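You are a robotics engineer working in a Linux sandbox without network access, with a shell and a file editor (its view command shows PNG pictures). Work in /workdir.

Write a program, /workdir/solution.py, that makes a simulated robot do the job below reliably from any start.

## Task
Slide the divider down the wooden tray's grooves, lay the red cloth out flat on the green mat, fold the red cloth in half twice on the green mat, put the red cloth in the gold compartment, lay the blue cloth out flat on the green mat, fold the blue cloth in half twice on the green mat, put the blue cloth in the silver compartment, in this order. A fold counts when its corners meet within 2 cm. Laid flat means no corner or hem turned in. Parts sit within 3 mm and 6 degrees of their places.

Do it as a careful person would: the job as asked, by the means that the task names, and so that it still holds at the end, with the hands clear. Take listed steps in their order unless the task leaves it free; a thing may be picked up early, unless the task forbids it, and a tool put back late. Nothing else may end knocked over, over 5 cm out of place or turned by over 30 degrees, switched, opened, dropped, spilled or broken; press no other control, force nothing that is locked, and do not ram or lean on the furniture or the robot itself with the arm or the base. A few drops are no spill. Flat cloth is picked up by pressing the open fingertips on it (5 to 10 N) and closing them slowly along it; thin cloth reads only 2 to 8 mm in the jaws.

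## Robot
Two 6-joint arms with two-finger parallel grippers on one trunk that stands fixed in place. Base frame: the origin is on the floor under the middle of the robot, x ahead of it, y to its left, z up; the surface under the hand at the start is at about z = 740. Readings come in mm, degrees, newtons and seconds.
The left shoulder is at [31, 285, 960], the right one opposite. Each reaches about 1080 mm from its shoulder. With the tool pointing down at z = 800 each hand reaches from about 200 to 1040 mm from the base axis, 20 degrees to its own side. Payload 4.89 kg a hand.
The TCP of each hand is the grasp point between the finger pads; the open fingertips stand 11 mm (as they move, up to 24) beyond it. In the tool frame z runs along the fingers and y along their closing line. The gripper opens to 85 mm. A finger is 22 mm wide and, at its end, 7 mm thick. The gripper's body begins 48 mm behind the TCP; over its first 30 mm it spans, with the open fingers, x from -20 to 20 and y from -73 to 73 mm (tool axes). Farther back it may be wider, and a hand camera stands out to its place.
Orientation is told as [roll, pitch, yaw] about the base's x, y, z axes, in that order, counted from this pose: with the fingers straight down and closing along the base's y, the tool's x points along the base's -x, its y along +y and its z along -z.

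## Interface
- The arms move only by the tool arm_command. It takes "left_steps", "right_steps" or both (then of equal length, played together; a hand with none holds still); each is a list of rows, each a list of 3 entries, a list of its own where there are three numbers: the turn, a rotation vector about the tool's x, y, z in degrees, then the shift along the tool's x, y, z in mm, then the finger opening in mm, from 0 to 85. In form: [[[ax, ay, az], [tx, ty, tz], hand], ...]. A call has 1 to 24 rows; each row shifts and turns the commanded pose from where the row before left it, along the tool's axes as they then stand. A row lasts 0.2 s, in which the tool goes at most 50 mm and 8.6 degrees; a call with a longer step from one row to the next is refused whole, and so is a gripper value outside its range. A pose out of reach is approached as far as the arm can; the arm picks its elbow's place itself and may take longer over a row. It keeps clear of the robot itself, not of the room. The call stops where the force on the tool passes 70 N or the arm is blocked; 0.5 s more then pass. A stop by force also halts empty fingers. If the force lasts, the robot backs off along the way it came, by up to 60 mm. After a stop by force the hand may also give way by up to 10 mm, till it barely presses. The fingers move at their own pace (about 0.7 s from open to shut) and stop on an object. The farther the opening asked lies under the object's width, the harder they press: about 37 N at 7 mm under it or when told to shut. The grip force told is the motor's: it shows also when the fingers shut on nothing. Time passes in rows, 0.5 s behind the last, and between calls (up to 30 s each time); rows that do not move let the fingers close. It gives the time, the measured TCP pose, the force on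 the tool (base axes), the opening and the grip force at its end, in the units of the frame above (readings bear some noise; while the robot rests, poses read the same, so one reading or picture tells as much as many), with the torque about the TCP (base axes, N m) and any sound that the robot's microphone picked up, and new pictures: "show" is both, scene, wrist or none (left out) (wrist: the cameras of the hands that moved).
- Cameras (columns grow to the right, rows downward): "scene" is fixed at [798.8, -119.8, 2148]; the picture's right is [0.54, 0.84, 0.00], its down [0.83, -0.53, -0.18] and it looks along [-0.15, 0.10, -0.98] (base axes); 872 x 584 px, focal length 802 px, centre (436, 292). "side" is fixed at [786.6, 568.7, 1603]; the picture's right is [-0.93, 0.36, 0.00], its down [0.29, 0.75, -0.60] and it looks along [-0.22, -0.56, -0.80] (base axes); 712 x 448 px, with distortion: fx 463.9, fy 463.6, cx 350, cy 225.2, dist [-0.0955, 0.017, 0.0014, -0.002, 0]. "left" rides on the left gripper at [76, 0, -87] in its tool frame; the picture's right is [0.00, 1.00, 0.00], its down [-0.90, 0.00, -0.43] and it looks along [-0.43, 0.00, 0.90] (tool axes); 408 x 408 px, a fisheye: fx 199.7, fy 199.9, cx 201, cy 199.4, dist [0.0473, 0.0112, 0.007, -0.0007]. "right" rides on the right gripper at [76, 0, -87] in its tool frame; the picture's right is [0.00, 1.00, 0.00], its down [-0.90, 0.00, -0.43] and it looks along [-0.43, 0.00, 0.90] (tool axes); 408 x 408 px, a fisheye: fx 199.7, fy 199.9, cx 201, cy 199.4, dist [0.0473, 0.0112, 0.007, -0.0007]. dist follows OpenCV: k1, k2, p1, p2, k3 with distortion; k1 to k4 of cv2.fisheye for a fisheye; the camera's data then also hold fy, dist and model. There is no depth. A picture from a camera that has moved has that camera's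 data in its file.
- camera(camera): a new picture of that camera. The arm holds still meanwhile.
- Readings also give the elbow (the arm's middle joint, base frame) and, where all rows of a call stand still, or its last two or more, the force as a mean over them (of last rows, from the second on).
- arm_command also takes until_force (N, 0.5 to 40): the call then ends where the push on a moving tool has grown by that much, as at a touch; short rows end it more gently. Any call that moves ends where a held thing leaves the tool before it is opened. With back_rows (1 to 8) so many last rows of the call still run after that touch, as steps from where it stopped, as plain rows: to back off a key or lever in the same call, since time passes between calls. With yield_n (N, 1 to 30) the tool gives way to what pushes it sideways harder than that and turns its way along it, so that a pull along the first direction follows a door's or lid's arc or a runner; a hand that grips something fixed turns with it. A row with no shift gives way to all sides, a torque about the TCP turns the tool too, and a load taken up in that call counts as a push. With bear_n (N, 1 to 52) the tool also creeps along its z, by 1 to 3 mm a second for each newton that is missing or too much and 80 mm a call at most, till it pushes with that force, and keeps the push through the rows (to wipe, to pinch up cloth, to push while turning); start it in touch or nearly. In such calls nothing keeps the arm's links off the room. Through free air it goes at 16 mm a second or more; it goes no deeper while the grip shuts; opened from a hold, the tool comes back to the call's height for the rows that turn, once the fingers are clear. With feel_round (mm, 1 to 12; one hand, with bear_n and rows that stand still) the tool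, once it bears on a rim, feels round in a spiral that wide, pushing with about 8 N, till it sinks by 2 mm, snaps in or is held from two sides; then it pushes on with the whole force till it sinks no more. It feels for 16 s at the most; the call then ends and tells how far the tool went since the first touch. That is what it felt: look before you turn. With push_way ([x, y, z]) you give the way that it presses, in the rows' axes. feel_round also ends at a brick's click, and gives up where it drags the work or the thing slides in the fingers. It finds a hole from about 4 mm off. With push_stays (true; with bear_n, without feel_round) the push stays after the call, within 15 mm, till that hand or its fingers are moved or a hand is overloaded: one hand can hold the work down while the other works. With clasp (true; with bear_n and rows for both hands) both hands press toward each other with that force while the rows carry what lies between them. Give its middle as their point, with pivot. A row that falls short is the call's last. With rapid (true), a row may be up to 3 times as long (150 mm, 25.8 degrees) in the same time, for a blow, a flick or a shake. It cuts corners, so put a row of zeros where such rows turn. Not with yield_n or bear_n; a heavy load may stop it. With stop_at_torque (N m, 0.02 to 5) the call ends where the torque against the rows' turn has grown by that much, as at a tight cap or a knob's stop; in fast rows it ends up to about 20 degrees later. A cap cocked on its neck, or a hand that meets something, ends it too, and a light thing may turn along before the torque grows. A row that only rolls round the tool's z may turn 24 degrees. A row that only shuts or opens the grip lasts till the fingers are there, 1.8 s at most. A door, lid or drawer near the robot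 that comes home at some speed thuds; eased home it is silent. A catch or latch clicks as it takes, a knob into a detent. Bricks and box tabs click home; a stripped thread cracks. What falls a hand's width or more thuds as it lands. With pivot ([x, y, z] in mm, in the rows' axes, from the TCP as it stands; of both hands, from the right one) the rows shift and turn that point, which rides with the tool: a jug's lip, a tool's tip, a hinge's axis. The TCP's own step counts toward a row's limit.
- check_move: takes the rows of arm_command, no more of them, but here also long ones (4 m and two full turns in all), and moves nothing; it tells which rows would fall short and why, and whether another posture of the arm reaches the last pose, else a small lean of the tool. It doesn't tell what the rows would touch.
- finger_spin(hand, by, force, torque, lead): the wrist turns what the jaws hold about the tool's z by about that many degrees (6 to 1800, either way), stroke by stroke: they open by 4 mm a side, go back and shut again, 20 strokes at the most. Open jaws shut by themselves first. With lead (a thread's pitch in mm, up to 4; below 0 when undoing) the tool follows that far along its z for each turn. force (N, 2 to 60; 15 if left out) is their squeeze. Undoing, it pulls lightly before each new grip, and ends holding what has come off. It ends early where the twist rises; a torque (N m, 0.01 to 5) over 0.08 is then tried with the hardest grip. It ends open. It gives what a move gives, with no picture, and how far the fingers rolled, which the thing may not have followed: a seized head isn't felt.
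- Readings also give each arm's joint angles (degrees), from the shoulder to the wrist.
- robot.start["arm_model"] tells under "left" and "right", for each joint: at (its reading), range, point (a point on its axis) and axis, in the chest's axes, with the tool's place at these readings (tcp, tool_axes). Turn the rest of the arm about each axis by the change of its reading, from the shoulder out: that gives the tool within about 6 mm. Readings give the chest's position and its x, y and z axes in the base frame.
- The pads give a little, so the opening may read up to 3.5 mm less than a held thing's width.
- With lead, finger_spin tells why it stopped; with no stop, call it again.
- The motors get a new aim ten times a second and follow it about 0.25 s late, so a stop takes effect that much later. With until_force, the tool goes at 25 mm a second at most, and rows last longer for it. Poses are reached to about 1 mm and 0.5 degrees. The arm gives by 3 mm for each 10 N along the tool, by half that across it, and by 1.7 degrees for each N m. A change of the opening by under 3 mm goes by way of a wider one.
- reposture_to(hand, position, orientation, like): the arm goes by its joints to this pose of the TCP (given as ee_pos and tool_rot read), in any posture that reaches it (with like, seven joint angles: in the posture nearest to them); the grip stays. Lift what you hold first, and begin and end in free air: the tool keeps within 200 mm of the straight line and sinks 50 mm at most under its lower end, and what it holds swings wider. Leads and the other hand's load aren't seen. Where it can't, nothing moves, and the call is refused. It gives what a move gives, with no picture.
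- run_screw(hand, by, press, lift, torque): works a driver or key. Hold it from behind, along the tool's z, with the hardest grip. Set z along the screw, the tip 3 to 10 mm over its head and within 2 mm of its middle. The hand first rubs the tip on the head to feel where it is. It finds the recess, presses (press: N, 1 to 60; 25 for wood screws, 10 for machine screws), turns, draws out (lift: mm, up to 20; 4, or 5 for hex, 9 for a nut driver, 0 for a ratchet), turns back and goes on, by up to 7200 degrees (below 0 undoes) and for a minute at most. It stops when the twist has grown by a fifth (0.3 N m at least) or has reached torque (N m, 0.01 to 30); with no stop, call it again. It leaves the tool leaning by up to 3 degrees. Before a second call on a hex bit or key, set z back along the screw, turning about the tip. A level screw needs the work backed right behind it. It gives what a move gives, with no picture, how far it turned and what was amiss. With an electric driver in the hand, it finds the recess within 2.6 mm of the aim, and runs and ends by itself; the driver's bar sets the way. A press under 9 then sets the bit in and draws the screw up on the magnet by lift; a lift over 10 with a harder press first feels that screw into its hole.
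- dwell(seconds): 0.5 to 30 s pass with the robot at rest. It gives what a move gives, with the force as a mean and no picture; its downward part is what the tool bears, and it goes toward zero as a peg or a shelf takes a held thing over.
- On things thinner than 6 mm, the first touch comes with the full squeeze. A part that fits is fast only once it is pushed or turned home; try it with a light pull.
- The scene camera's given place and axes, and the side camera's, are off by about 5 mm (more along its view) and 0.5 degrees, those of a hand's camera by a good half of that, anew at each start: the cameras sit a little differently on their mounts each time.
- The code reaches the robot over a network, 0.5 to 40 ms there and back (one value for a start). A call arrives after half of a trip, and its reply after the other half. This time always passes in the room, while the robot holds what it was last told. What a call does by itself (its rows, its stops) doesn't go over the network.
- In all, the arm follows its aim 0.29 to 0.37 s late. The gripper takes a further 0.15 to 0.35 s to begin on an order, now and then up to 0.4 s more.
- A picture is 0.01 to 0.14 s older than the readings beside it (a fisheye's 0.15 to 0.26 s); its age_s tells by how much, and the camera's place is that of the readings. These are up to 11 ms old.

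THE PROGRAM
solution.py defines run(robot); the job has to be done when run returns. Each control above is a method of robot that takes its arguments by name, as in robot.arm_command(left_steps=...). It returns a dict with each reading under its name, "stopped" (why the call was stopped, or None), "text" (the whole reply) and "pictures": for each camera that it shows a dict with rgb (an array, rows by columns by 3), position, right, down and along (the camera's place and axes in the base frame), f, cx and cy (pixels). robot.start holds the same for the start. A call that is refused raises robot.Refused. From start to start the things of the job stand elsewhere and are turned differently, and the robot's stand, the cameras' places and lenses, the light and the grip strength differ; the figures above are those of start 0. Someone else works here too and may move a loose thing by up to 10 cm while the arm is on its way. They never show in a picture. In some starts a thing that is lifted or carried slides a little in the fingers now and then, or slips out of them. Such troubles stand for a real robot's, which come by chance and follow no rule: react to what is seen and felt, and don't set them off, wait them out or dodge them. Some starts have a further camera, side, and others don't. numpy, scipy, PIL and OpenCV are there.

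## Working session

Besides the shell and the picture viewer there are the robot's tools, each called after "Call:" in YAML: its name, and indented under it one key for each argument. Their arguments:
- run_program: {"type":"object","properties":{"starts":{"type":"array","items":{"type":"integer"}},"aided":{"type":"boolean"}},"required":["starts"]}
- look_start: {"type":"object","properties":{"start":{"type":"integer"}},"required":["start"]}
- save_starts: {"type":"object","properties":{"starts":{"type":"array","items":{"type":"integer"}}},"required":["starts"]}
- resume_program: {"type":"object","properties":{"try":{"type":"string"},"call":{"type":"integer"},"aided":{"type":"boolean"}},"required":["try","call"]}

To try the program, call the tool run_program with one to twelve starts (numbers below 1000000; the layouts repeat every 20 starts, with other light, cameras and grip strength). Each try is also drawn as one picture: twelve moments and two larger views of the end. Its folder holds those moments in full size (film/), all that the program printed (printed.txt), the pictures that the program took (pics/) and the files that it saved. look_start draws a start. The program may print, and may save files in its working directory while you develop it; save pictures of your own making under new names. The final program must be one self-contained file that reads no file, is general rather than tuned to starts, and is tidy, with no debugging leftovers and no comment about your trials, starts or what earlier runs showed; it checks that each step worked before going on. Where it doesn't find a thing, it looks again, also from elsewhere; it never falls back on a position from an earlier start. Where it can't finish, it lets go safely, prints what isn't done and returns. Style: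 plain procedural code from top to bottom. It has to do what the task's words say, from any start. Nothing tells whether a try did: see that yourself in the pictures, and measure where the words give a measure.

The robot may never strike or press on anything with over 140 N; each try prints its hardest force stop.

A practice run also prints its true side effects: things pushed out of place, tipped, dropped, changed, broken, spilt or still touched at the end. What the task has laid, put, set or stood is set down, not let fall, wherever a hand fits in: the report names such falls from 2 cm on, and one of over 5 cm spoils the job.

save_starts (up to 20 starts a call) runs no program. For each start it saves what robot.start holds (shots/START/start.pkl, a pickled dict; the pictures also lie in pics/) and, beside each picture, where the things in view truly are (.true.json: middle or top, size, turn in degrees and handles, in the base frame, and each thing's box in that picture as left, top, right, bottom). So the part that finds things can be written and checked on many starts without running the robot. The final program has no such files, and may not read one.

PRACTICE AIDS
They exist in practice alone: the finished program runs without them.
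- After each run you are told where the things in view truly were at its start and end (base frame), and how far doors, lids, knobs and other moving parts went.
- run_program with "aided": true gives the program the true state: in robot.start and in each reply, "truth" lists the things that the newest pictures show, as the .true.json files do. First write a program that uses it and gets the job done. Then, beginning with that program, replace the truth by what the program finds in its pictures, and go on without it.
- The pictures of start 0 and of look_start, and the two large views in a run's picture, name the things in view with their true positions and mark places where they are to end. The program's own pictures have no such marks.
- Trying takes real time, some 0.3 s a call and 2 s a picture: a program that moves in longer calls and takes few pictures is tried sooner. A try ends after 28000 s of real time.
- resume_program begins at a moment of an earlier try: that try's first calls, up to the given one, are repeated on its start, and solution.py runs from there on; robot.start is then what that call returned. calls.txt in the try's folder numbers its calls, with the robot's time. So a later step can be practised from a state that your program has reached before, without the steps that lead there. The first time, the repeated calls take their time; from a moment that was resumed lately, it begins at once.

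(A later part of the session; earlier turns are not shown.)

View /workdir/pics/a.png

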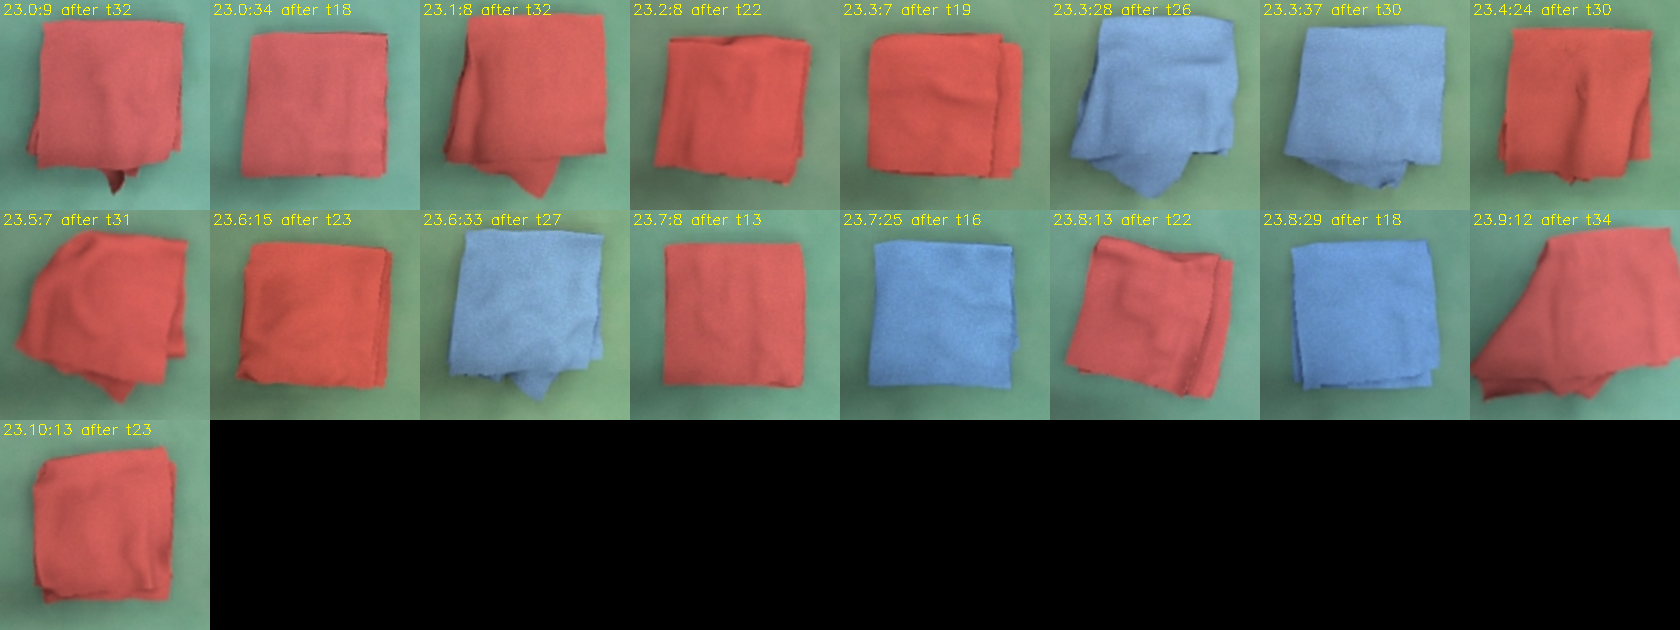

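```bash
cd /workdir; cat src/b_cloth.py
```

```text
# ---------------------------------------------------------------- seeing cloth

CLOTH = 254.0                   # side of a cloth
PINCH = 28.0                    # opening from which a ridge is gathered
MAT_HALF = np.array([175.0, 195.0])
STEEPEST = 0.4                  # least share of y in the line between the two hands


def nearest_patch(picture, colour, xy, half, height, within):
    patches = outlines(coloured(picture, top_view(picture, xy, half, height), colour), xy, 5000)
    patches = [patch for patch in patches if distance(patch.mean(0), xy) < within]
    return min(patches, key=lambda patch: distance(patch.mean(0), xy), default=None)


def cloth_in(picture, colour):
    outline = nearest_patch(picture, colour, state['mat'], 550, 15, 440)
    return None if outline is None else outline.mean(0)


def crease_map(picture, xy, colour, thickness):
    """How sharply light and shade alternate on the cloth, as a top view in per cent."""
    view = top_view(picture, xy, 280, thickness)
    inside = cv2.erode(coloured(picture, view, colour).astype(np.float32), np.ones((7, 7)))
    shade = np.log(cv2.GaussianBlur(view.sum(2), (0, 0), 1) + 20)
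    mean = gaussian_filter(shade * inside, 5) / (gaussian_filter(inside, 5) + 1e-6)
    return 100 * gaussian_filter(np.abs(shade - mean) * inside, 10) / (gaussian_filter(inside, 10) + 1e-6)


def roughness(xy):
    """How much more creased than plain cloth the last look showed this place."""
    creases, middle = state['creases']
    return max(0, creases[tuple(np.clip(xy - middle + 280, 0, 560).astype(int))] - 5)


def look_at_cloth(colour, xy, height=195.0, thickness=2.0, tag=''):
    """The outline of the cloth round xy, or None."""
    picture = view_from('left' if xy[1] > 150 else 'right', xy + [55, 0], height)
    outline = nearest_patch(picture, colour, xy, 280, thickness, 120)
    state['creases'] = crease_map(picture, xy, colour, thickness), xy
    keep(picture, xy, colour, outline, tag)  #dbg
    return outline


def find_cloth(colour, tag=''):
    """The cloth's outline, on the mat or wherever else it lies; or None."""
    outline = look_at_cloth(colour, state['mat'], tag=tag)
    for _ in range(3):
        rough = search(cloth_in, colour) if outline is None else None
        if rough is None:
            break
        outline = look_at_cloth(colour, rough, 170, tag='pile')
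    return outline


def straight_run(outline, start, sign):
    """Index of the point up to which the outline runs straight on from a corner."""
    count = len(outline)
    length = 12
    while length < min(300, count // 2):
        part = outline[(start + sign * np.arange(3, length + 4)) % count]
        if np.abs((part - part[0]) @ across(unit(part[-1] - part[0]))).max() > 2.5 + 0.025 * length:
            break
        length += 4
    part = outline[(start + sign * np.arange(3, length)) % count]
    aside = across(unit(part[max(5, len(part) - 25)] - part[0]))
    reach = (part - part[0]) @ unit(part[-1] - part[0]) - 3 * np.abs((part - part[0]) @ aside)
    return (start + sign * (3 + np.argmax(reach))) % count


def find_corners(outline):
    """The outline's corners; the lower the doubt, the more one looks like a corner of the cloth itself."""
    count = len(outline)
    before, after = outline - np.roll(outline, 12, 0), np.roll(outline, -12, 0) - outline
    bend = wrap(angle_of(after.T) - angle_of(before.T))
    corners = []
    for i in range(count):
        if bend[i] < min(40, bend.max()) or bend[i] < bend[np.arange(i - 10, i + 11) % count].max():
            continue
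        a = fit_line(outline[np.arange(i - 26, i - 3) % count])
        b = fit_line(outline[np.arange(i + 4, i + 27) % count])
        inner = 180 - wrap(angle_of(b[1]) - angle_of(a[1]))
        tip = crossing(a, b) if 35 < inner < 145 else outline[i]
        blunt = distance(tip, outline[i])
        tip = tip if blunt <= 5 else outline[i]
        ends = [outline[straight_run(outline, i, sign)] for sign in (-1, 1)]
        shortest = min(distance(end, tip) for end in ends)
        doubt = (abs(inner - 90) / 12 + max(0, blunt - 2) / 1.5 + max(0, a[2] + b[2] - 1.2)
                 - min(shortest, 100) / 50)
        corners.append(dict(index=i, tip=tip, ends=ends, ways=[-a[1], b[1]], into=unit(b[1] - a[1]), doubt=doubt))
    return corners


def four_corners(outline):
    """Corners of a roughly four-sided outline, anticlockwise, and how far each side strays from straight."""
    middle, way, _, _ = bounding_box(outline)
    ends = [np.argmax((outline - middle) @ turned(way, 45 + 90 * k)) for k in range(4)]
    sides = [np.roll(outline, -a, 0)[:(b - a) % len(outline) + 1] for a, b in zip(ends, ends[1:] + ends[:1])]
    if min(len(side) for side in sides) < 50:
        return outline[ends], np.full(4, 99.0)
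    lines = [fit_line(side[6:-6]) for side in sides]
    corners = np.array([crossing(lines[k - 1], lines[k]) for k in range(4)])
    return corners, np.array([line[2] for line in lines])


def side_middles(corners):
    return (corners + np.roll(corners, -1, 0)) / 2


def measures(outline):
    """Width and length of a four-sided outline, its worst flaw and how far it is out of square, all in mm."""
    corners, strays = four_corners(outline)
    middles = side_middles(corners)
    width, length = sorted([distance(middles[0], middles[2]), distance(middles[1], middles[3])])
    blunt = [np.linalg.norm(outline - corner, axis=1).min() - 3 for corner in corners]
    askew = abs(distance(corners[0], corners[2]) - distance(corners[1], corners[3]))
    log('MEASURES', width, length, 'stray', strays, 'blunt', np.array(blunt) + 3, 'askew', askew, 'sides', np.linalg.norm(corners - np.roll(corners, -1, 0), axis=1))  #dbg
    return width, length, max(*strays, *blunt), askew


def nearest(outline, xy):
    return outline[np.argmin(np.linalg.norm(outline - xy, axis=1))]


def bluntest(outline):
    """The corner of a spread cloth that the outline misses by most, and by how many mm."""
    return max(((corner, distance(corner, nearest(outline, corner))) for corner in four_corners(outline)[0]),
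               key=lambda found: found[1])


def chords(outline):
    """Lines across a spread cloth: by how much each is too short, and its two ends."""
    corners = four_corners(outline)[0]
    lines = [[nearest(outline, corners[i] + (corners[j] - corners[i]) * share) for i, j in ((k - 1, k), (k - 2, k - 3))]
             for k in (0, 1) for share in (0.08, 0.29, 0.5, 0.71, 0.92)]
    askew = distance(corners[0], corners[2]) - distance(corners[1], corners[3])
    return ([(CLOTH - 3 - distance(a, b), a, b) for a, b in lines]
            + [(abs(askew) / 2, *(nearest(outline, corner) for corner in corners[int(askew > 0)::2]))])


def unevenness(outline):
    """How far a cloth falls short of its full square, in mm."""
    if coverage(outline) < 0.88:
        return np.inf
    corners, strays = four_corners(outline)
    log('UNEVEN', 'blunt', np.array([distance(c, nearest(outline, c)) for c in corners]), 'stray', strays, 'short', np.array([c[0] for c in chords(outline)]))  #dbg
    return max(1.6 * bluntest(outline)[1] - 1, 1.3 * strays.max(), *(line[0] for line in chords(outline)))


def edge_ahead(outline, xy, way):
    """Where a finger that goes from xy along way leaves the cloth."""
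    track = (outline - xy)[np.abs((outline - xy) @ across(way)) < HALF_FINGER] @ way
    return xy + way * np.percentile(track[track > 0], 75)


def coverage(outline):
    return area(outline) / CLOTH**2


def on_mat(outline):
    return (np.abs(outline - state['mat']) < MAT_HALF).all()


def is_halved(outline):
    width, length, flaw, askew = measures(outline)
    corners = four_corners(outline)[0]
    ends = np.sort(np.linalg.norm(corners - np.roll(corners, -1, 0), axis=1))[:2]
    return 116 < ends[0] and ends[1] < 134 and 240 < length < 262 and flaw < 11 and askew < 16


def is_quartered(outline):
    width, length, flaw, askew = measures(outline)
    return 112 < width and length < 138 and flaw < 9.5 and askew < 14


# ---------------------------------------------------------------- gripping cloth

def tip_pose(xy, height, axes, opening=None):
    """Waypoint with the fingertips this high over the mat."""
    return at(xy, state['z'] + height + HALF_FINGER * abs(axes[2, 0])) - axes[:, 2] * TIP, axes, opening


def tip_of(hand):
    return (place_of(hand) + axes_of(hand)[:, 2] * TIP)[:2]


def bear(hands, force, **options):
    return move({h: [(None, None, None)] * 2 for h in hands}, bear_n=force, **options)


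def lift_off(hands):
    move({h: [shifted(h, z=15), shifted(h, z=60), shifted(h, z=100, opening=85)] for h in hands})


def touch(spots, opening, force):
    """Sets the fingertips down on spots, given as {hand: (xy, axes)}, and presses. True once they all bear."""
    if settle({h: [tip_pose(xy - axes[:2, 2] * 60, 110, axes, opening), tip_pose(xy, 45, axes, opening)]
               for h, (xy, axes) in spots.items()}):
        lift_off(spots)
        return False
    if not move({h: [tip_pose(xy, height, axes, opening) for height in (12, 4)] for h, (xy, axes) in spots.items()}):
        for _ in range(4):
            bear(spots, force)
            if min(state['reply'][h + '_wrist_force'][2] for h in spots) > 0.5 * force:
                return True
    lift_off(spots)
    return False


def holds(hands):
    return all(state['grip'][h] == 0 and opening_of(h) > 0.8 for h in hands)


def squeeze(hands):
    """Shuts the fingers anew where they have come to rest with too little force."""
    for wider in (4.5, 6, 7.5):
        weak = [h for h in hands if holds([h]) and state['reply'][h + '_gripper_force'] < 13]
        if weak:
            before = [(opening_of(h), state['reply'][h + '_gripper_force']) for h in weak]  #dbg
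            move({h: [(None, None, max(wider, opening_of(h) - 1))] for h in weak}, rest=1)
            move({h: [(None, None, 0)] for h in weak}, rest=1)
            log('SQUEEZE', wider, before, [(opening_of(h), state['reply'][h + '_gripper_force']) for h in weak])  #dbg


def pinch(spots, opening, force=7, pinned=(0, 0), drag=(0, 0)):
    """Gathers a ridge of cloth between the fingers, while the hands drag the cloth over the mat.
    The finger on the side of pinned stays where it is."""
    if not touch(spots, opening, force):
        state['missed'] += [xy for xy, _ in spots.values()]
        log('PINCH', 'no touch')  #dbg
        return False
    log('MOMENT', [(state['reply'][h + '_moment'], state['reply'][h + '_wrist_force']) for h in spots])  #dbg
    stages = [*np.linspace(opening, 0, round(opening / 5.5) + 1)[0 if any(drag) else 1:], 0, 0]
    shifts = [np.multiply(pinned, (opening - stage) / 2) + np.multiply(drag, (k + 1) / len(stages))
              for k, stage in enumerate(stages)]
    move({h: [shifted(h, shift, opening=stage) for shift, stage in zip(shifts, stages)] for h in spots}, bear_n=force)
    if max(opening_of(h) for h in spots) > 3.2:
        move({h: [shifted(h, z=3)] for h in spots}, rest=3)
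    squeeze(spots)
    log('PINCH', [opening_of(h) for h in spots], [round(state['reply'][h + '_gripper_force']) for h in spots])  #dbg
    state['missed'] += [spots[h][0] for h in spots if not holds([h])]
    return holds(spots)


def iron_out(hands, opening, outward=(0, 0), pull=0.0):
    """Lets go of ridges by smoothing them down, then draws the cloth outward by pull."""
    hands = [h for h in hands if state['grip'][h] == 0]
    if hands:
        bear(hands, 4)
        move({h: [shifted(h, np.multiply(outward, stage / 2), opening=stage) for stage in np.linspace(0, opening, 7)[1:]]
              + [shifted(h, np.multiply(outward, opening / 2 + pull))] for h in hands}, step=7, rest=1, bear_n=4)
        lift_off(hands)


def foothold(outline, xy, closing, opening):
    """The place nearest to xy at which both fingertips stand on the cloth."""
    feet = [closing * end * (opening / 2 + 5) + across(closing) * side * 7 for end in (1, -1) for side in (1, -1)]
    shifts = [heading(turn) * reach for reach in range(0, 25, 3) for turn in range(0, 360, 15)]
    contour = outline.astype(np.float32)
    return next((xy + shift for shift in shifts
                 if all(cv2.pointPolygonTest(contour, tuple(xy + shift + foot), False) > 0 for foot in feet)), xy)


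def misses_near(xy):
    return sum(distance(xy, spot) < 40 for spot in state['missed'])


def hand_for(xy):
    return 'left' if xy[1] > state['mat'][1] else 'right'


def left_first(a, b):
    return (a, b) if a[1] > b[1] else (b, a)


def side_by_side(a, b, leans=None, tilt=0.0):
    """Spots for both hands, closing across the line from b to a and leaning apart where they are close."""
    along = unit(a - b)
    if leans is None:
        leans = [np.clip((135 - distance(a, b)) / 4, 0, 18)] * 2
    turn = angle_of(along) - 90
    return {h: (xy, tilted(along, tilt) @ tilted(across(along), lean * SIDE[h]) @ down(turn - 90 * SIDE[h]))
            for h, xy, lean in zip(HANDS, (a, b), leans)}, turn


def carry(spots, stations, **options):
    """Moves both hands as a pair. A station is: middle, height, turn of the pair, span, tilt."""
    first_turn = angle_of(spots['left'][0] - spots['right'][0]) - 90
    ways = {h: [] for h in HANDS}
    for middle, height, turn, span, tilt in stations:
        along = heading(90 + turn)
        for h in HANDS:
            axes = tilted(along, tilt) @ yawed(turn - first_turn) @ spots[h][1]
            ways[h].append(tip_pose(middle + SIDE[h] * along * span / 2, height, axes))
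    return move(ways, **options)


def slide(a, b, shift, turn=0.0):
    """Presses on two points of the cloth and slides it over the mat."""
    spots, _ = side_by_side(*left_first(a, b))
    if touch(spots, 4, 5):
        arms = {h: place_of(h)[:2] - (a + b) / 2 for h in HANDS}
        move({h: [(place_of(h) + at(shift * part + turned(arm, turn * part) * (1 + part / 80) - arm, 0),
                   yawed(turn * part) @ axes_of(h), None) for part in (1 / 3, 2 / 3, 1)] for h, arm in arms.items()},
             step=9, rest=1, bear_n=5)
        lift_off(HANDS)


# ---------------------------------------------------------------- laying flat

def room_at(xy):
    """Distance from the tray's walls and its divider."""
    middle, way = state['tray']
    x, y = np.abs([(xy - middle) @ way, (xy - middle) @ across(way)])
    beyond = np.array([x, y]) - np.array(TRAY) / 2
    return np.linalg.norm(np.maximum(beyond, 0)) if beyond.max() > 0 else min(x, -beyond.max() - WALL)


def best_grip(outline, corners):
    """Where one hand should take the cloth, and the way into the cloth from there."""
    middle = outline.mean(0)
    grips = [(c['tip'] + c['into'] * (30 + 10 * min(misses_near(c['tip']), 3)), c['into'],
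              c['doubt'] - distance(c['tip'], middle) / 60 + 2 * misses_near(c['tip'])) for c in corners]
    grips += [(point + unit(middle - point) * 28, unit(middle - point), 6 + 2 * misses_near(point))
              for point in outline[::25]]
< truncated lines 328-362 >
...rners:
        for k in (0, 1):
            ends = [(corner['ends'][k], None)]
            ends += [(c['tip'], c) for c in corners if c is not corner and c['doubt'] < 2.5
                     and (c['index'] - corner['index']) * (2 * k - 1) % len(outline) < 1.2 * CLOTH]
            for end, second in ends:
                length = distance(end, corner['tip'])
                if corner['doubt'] > 1.5 + 3 * (coverage(outline) > 0.7) or not 105 < length < 1.05 * CLOTH:
                    continue
                along = unit(end - corner['tip'])
                inward = across(along) * (2 * k - 1)
                steep = abs(along[1]) < STEEPEST
                if along @ corner['ways'][k] < 0.8 or (second and -along @ second['ways'][1 - k] < 0.8):
                    continue
                if (steep and coverage(outline) < 0.5) or min(room_at(end), room_at(corner['tip'])) < 30:
                    continue
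                score = (length / 60 - corner['doubt'] + 3 * (coverage(outline) > 0.7) - 1.2 * steep
                         + (0.5 - second['doubt'] + np.clip((length - 200) / 12, 0, 4.2) if second else 0)
                         - 3.5 * (misses_near(end) + misses_near(corner['tip']))
                         - 2.5 * (inward @ state['led'] < -0.7)
                         - 0.15 * sum(roughness(xy + inward * 20) for xy in (corner['tip'] + along * 14, end - along * 14))
                         + state['dice'].uniform(-1, 1) * state['tries'] / 10)
                if score > best_score:
                    pair = left_first(corner['tip'], end if second else end - along * 6)
                    best, best_score = (*pair, inward), score
    return best


def bring_round(outline, turn):
    """Turns the cloth where it lies and slides it to the middle of the mat."""
    middle, along = outline.mean(0), heading(90 - turn / 2)
    aside = np.abs((outline - middle) @ across(along))
    a, b = (outline[np.argmax((outline - middle) @ way - 2 * aside)] - way * 26 for way in (along, -along))
    log('ROUND', turn)  #dbg
    state['led'] = turned(state['led'], turn)
    if distance(a, b) > 75:
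        slide(a, b, state['mat'] - (a + b) / 2 - turned(bounding_box(outline)[0] - (a + b) / 2, turn), turn)


def lay_by_hem(outline, a, b, inward):
    """Hangs the cloth from a hem with both hands and draws it down onto the mat. Returns the way it was drawn."""
    along = unit(a - b)
    opening = PINCH + 7 * min(2, misses_near(a) + misses_near(b))
    a, b = (foothold(outline, xy + inward * (8 + opening / 2), inward, opening)
            for xy in (a - along * 14, b + along * 14))
    if distance(a, b) < 72:
        state['missed'] += [a, b]
        return None
    spots, turn = side_by_side(a, b)
    if not pinch(spots, opening):
        again = {h: (xy + inward * 12, axes) for h, (xy, axes) in spots.items() if not holds([h])}
        if len(again) > 1 or not pinch(again, opening + 8):
            return iron_out(HANDS, opening)
    middle, span = (a + b) / 2, distance(a, b) - 1
    way = -np.sign(inward @ heading(turn)) * heading(0)
    hang = CLOTH - opening - 8
    end = state['mat'] + way * (CLOTH / 2 - opening + (35 if span > 0.75 * CLOTH else -8))
    start = end - way * (hang + 85)
    high = state['mat'] - way * 80
    top = hang + (25 if span > 0.75 * CLOTH else 75)
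    carry(spots, [(middle, 40, turn, span, 0), (middle, 110, turn, span, 0),
                  ((middle + high) / 2, top, turn / 2, span, 0), (high, top, 0, span, 0)], rest=1)
    if span < CLOTH - 37 and holds(HANDS):
        carry(spots, [(high, top, 0, 1.1 * CLOTH, 0)], until_force=3)
        log('SPAN', distance(tip_of('left'), tip_of('right')) - 4, 'from', span)  #dbg
        span = distance(tip_of('left'), tip_of('right')) - 4
    carry(spots, [(start, top, 0, span, 0), (start, hang + 18, 0, span, 0), (start + way * 45, hang - 5, 0, span, 0),
                  (end - way * 20, 45, 0, span, 0), (end + way * 8, 24, 0, span, 0)], step=35, rest=1)
    carry(spots, [(end - way * 8, 6, 0, span, 0)], step=10)
    iron_out(HANDS, opening, way, 6)
    state.update(missed=[], dropped=end, led=way)
    return way


def smooth(outline, drawn):
    """Draws the cloth back by the two corners that trailed, which rolls out the hem that led."""
    corners, strays = four_corners(outline)
    k = np.argmin(side_middles(corners) @ drawn)
    a, b = corners[k], corners[(k + 1) % 4]
    along, inward = unit(b - a), across(unit(b - a))
    length = min(75, MAT_HALF[0] - 8 - max(abs(corner[0] - state['mat'][0]) for corner in (a, b)))
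    if coverage(outline) < 0.68 or strays[k] > 15 or length < 20:
        return False
    log('SMOOTH', length)  #dbg
    slide(a + inward * 10 + along * 14, b + inward * 10 - along * 14, -inward * length)
    return True


def stretch(outline, futile):
    """Pulls the shortest line across a spread cloth taut, which opens pleats. Returns its direction, or None."""
    corners, strays = four_corners(outline)
    if coverage(outline) < 0.68 or strays.max() > 25:
        return None
    flaps = [(corner, distance(corner, nearest(outline, corner))) for corner in corners]
    lines = [(short, *left_first(a, b)) for short, a, b in chords(outline)
             if short > 4 and distance(a, b) > 210 - 60 * abs(unit(a - b)[1])
             and all(abs(unit(a - b) @ way) < 0.9 for way in futile)
             and all(min(distance(a, xy), distance(b, xy)) > 20 + 1.5 * size for xy, size in flaps if size > 7)]
    if not lines:
        return None
    short, a, b = max(lines, key=lambda line: line[0])
    along = unit(a - b)
    log('STRETCH', short, a, b)  #dbg
    if touch({h: (xy - along * 8 * SIDE[h], parked(h)[1]) for h, xy in zip(HANDS, (a, b))}, 4, 5):
        move({h: [shifted(h, along * (short / 2 + 4) * SIDE[h])] for h in HANDS}, step=5, rest=1, bear_n=5)
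        lift_off(HANDS)
    return along


def any_hem(outline):
    """A side of a cloth that lies spread, picked at random."""
    corners = four_corners(outline)[0]
    k = np.argmax(side_middles(corners) @ heading(180 * state['dice'].integers(2) + state['dice'].uniform(-55, 55)))
    a, b = corners[k], corners[(k + 1) % 4]
    return (*left_first(a, b), across(unit(b - a)))


def lay_flat(colour, drawn):
    """Works the cloth until it lies flat on the mat; returns its outline, or None."""
    state.update(missed=[], dropped=np.zeros(2), led=np.zeros(2))
    nearly, futile, pulled, before = 0, [], None, 0
    for state['tries'] in range(60):
        budget()  #dbg
        outline = find_cloth(colour, tag='it%d' % state['tries'])
        if outline is None:
            return None
        flaw, spread = unevenness(outline), coverage(outline) > 0.925
        log('FLAW', 99 if flaw > 99 else flaw, coverage(outline))  #dbg
        if pulled is not None and area(outline) < before + 250:
            futile.append(pulled)
        drawn, pulled, before, smoothed = None, None, area(outline), drawn is not None and flaw > 5 and smooth(outline, drawn)
        if smoothed:
            continue
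        if flaw > 7 and (pulled := stretch(outline, futile)) is not None:
            continue
        if flaw < min(9 + nearly, 13):
            if on_mat(outline):
                return outline
            bring_round(outline, -wrap(angle_of(bounding_box(outline)[1]), 90))
            continue
        corners = find_corners(outline)
        hem = best_hem(outline, corners) if distance(outline.mean(0), state['mat']) < 160 else None
        if spread and (nearly > 1 or hem is None):
            hem = any_hem(outline)
        log('HEM', hem)  #dbg
        if hem is not None and abs(hem[2][0]) < STEEPEST:
            turn = wrap(45 * np.sign(hem[2][1]) - angle_of(hem[2]))
            bring_round(outline, turn)
            futile = [turned(way, turn) for way in futile]
            continue
        nearly, futile = nearly + spread, []
        drawn = lay_by_hem(outline, *hem) if hem else shake_out(outline, *best_grip(outline, corners))
    return None


# ---------------------------------------------------------------- folding and putting away

def cross_line(outline, along):
    """The middles of the two opposite sides of a four-sided outline, the one towards along first."""
    middles = side_middles(four_corners(outline)[0])
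    k = np.argmax(middles @ along)
    return middles[k], middles[k - 2]


def fold(spots, opening, new_turn, goal):
    """Lifts the pinched middle line so that both halves hang, and draws them down onto the mat round goal."""
    a, b = (spots[h][0] for h in HANDS)
    middle, span, turn = (tip_of('left') + tip_of('right')) / 2, distance(a, b) - 1, angle_of(a - b) - 90
    way, hang = -heading(new_turn), (CLOTH - opening) / 2
    end = goal + way * (CLOTH / 4 - opening / 2)
    start = end - way * (hang + 75)
    carry(spots, [(middle, 40, turn, span, 0)], step=35, rest=new_turn == 0)
    if new_turn == 0: save(snap('left'), 'lifted')  #dbg
    carry(spots, [(middle, hang + 20, turn, span, 0), (start, hang + 20, new_turn, span, 0)], step=35, rest=1)
    carry(spots, [(start + way * 45, hang - 3, new_turn, span, -8), (end - way * 30, 25, new_turn, span, -34),
                  (end, 11 + 3 * (new_turn == 0), new_turn, span, -38)], step=25, rest=1)
    move({h: [(None, None, 14), (None, None, 14), shifted(h, way * (opening / 2 + 8), 6),
              shifted(h, way * (opening / 2 + 31), 40), shifted(h, way * (opening / 2 + 31), 110)] for h in HANDS})


def fold_once(outline):
    opening = 36
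    a, b = cross_line(outline, heading(90))
    along = unit(a - b)
    aside = -across(along) * variant('shift1', 3)
    spots, _ = side_by_side(a - along * 14 + aside, b + along * 14 + aside)
    if not pinch(spots, opening):
        return iron_out(HANDS, opening)
    fold(spots, opening, 45, state['mat'] + heading(45) * 25)


def fold_again(outline):
    """Halves the strip. It is dragged by its crease during the pinch, so that the mat can't hold the lower layer back."""
    opening = 42
    a, b = cross_line(outline, heading(45))
    along = unit(a - b)
    spots, _ = side_by_side(a - along * 16, b + along * 14, (6, 19))
    if not pinch(spots, opening, drag=-along * variant('drag', 45, 70)):
        return iron_out(HANDS, opening)
    save(snap('left'), 'pinched')  #dbg
    fold(spots, opening, 0, state['mat'])


def compartment(side):
    """Middle of the gold (-1) or silver (1) compartment."""
    middle, way = state['tray']
    return middle + side * way * (TRAY[0] / 4 - 2)


def stow(outline, side):
    """Takes the packet by its crease and draws it over the rim into a compartment. False if it stays on the mat."""
    opening = variant('opening3', 34)
    near, far = cross_line(outline, heading(180))
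    outward, depth = unit(near - far), distance(near, far)
    a, b = cross_line(outline, heading(90))
    a, b = (edge_ahead(outline, xy, outward) - outward * (opening / 2 - 3)
            for xy in (a + unit(b - a) * 17, b + unit(a - b) * 15))
    spots, turn = side_by_side(a, b, (6, 16), -3)
    if not pinch(spots, opening, force=8, pinned=-outward):
        return iron_out(HANDS, opening, outward)
    middle, span, hang = (a + b) / 2 - outward * opening / 2, distance(a, b), depth - opening + 3
    top = hang + DIVIDER_TOP + 20
    carry(spots, [(middle - outward * 15, 40, turn, span, 0)], step=30, rest=1)  #dbg
    save(snap('left'), 'raised')  #dbg
    carry(spots, [(middle - outward * 15, 40, turn, span, 0), (middle - outward * 55, hang + 20, turn, span, 0),
                  (middle - outward * 55, top, turn, span, 0)], step=30, rest=1)
    goal, turn = state['mat'], 0
    if holds(HANDS):
        goal, turn = compartment(side), wrap(angle_of(state['tray'][1]), 90)
    way = -heading(turn)
    stations = [(-100, hang + DIVIDER_TOP + 4, -28), (-70, hang + RIM - 22, -24), (-5, 55, -12),
                (hang - depth / 2 + 2, FLOOR + 12, -4)]
    carry(spots, [(goal - way * 30, top, turn, span, -24)], step=30, rest=1)
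    carry(spots, [(goal + way * stations[0][0], stations[0][1], turn, span, stations[0][2])], step=16, rest=2)
    state['aim'] = {h: measured(h) for h in HANDS}
    carry(spots, [(goal + way * run, height, turn, span, tilt) for run, height, tilt in stations[1:]], step=16, rest=2)
    wide = opening - 10
    move({h: [shifted(h, way * stage / 2, opening=stage) for stage in np.linspace(10, wide, 3)]
          + [(None, None, None)] * 3
          + [shifted(h, way * (wide / 2 + 2), 10), shifted(h, way * 22, 32), shifted(h, way * 22, 100)] for h in HANDS})
    return True


def is_stowed(colour, side):
    goal = compartment(side)
    outline = look_at_cloth(colour, goal, 140, FLOOR + 8, tag='stowed')
    if outline is not None: closeup(outline[np.argmax(outline @ [1, 1])], 45, 0, 50, 'tray', -45)  #dbg
    return outline is not None and measures(outline)[1] < 150 and distance(bounding_box(outline)[0], goal) < 25


def unfold(outline):
    """Takes a badly folded cloth by the free edge or the free corner of its top layer and spreads it."""
    corners = four_corners(outline)[0]
    if coverage(outline) > 0.8:
        return None
    if coverage(outline) > 0.44:
        k = np.argmax(side_middles(corners) @ heading(45))
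        a, b = corners[k], corners[(k + 1) % 4]
        inward = across(unit(b - a))
        return lay_by_hem(outline, *left_first(a + inward * 6, b + inward * 6), inward)
    corner = outline[np.argmax(outline @ heading(45))]
    return shake_out(outline, corner - heading(45) * 42, -heading(45))


def fold_twice(colour, outline):
    """Returns the cloth's outline after both folds, or after the one that has gone wrong."""
    fold_once(outline)
    outline = look_at_cloth(colour, state['mat'], 195, 3, tag='once')
    for _ in range(3):
        if outline is None or not is_halved(outline):
            break
        fold_again(outline)
        outline = look_at_cloth(colour, state['mat'], 195, 3, tag='after')
    if outline is not None and area(outline) < 22000:
        outline = look_at_cloth(colour, outline.mean(0), 140, 8, tag='again')
    return outline


def pack(colour, side):
    """Lays a cloth flat, folds it twice and puts it away; starts afresh whenever a step has gone wrong."""
    drawn = None
    for _ in range(8):
        outline = lay_flat(colour, drawn)
        if outline is None:
            return False
        outline = fold_twice(colour, outline)
        for _ in range(3):
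            if outline is None or not is_quartered(outline):
                break
            closeup(outline[np.argmax(outline @ [1, 1])], 45, 28, 34, 'packet')  #dbg
            if not look_at_tray():
                return False
            if stow(outline, side):
                if is_stowed(colour, side):
                    return True
                outline = None
                break
            outline = look_at_cloth(colour, outline.mean(0), 140, 8, tag='again')
        drawn = None if outline is None else unfold(outline)
    return False
```

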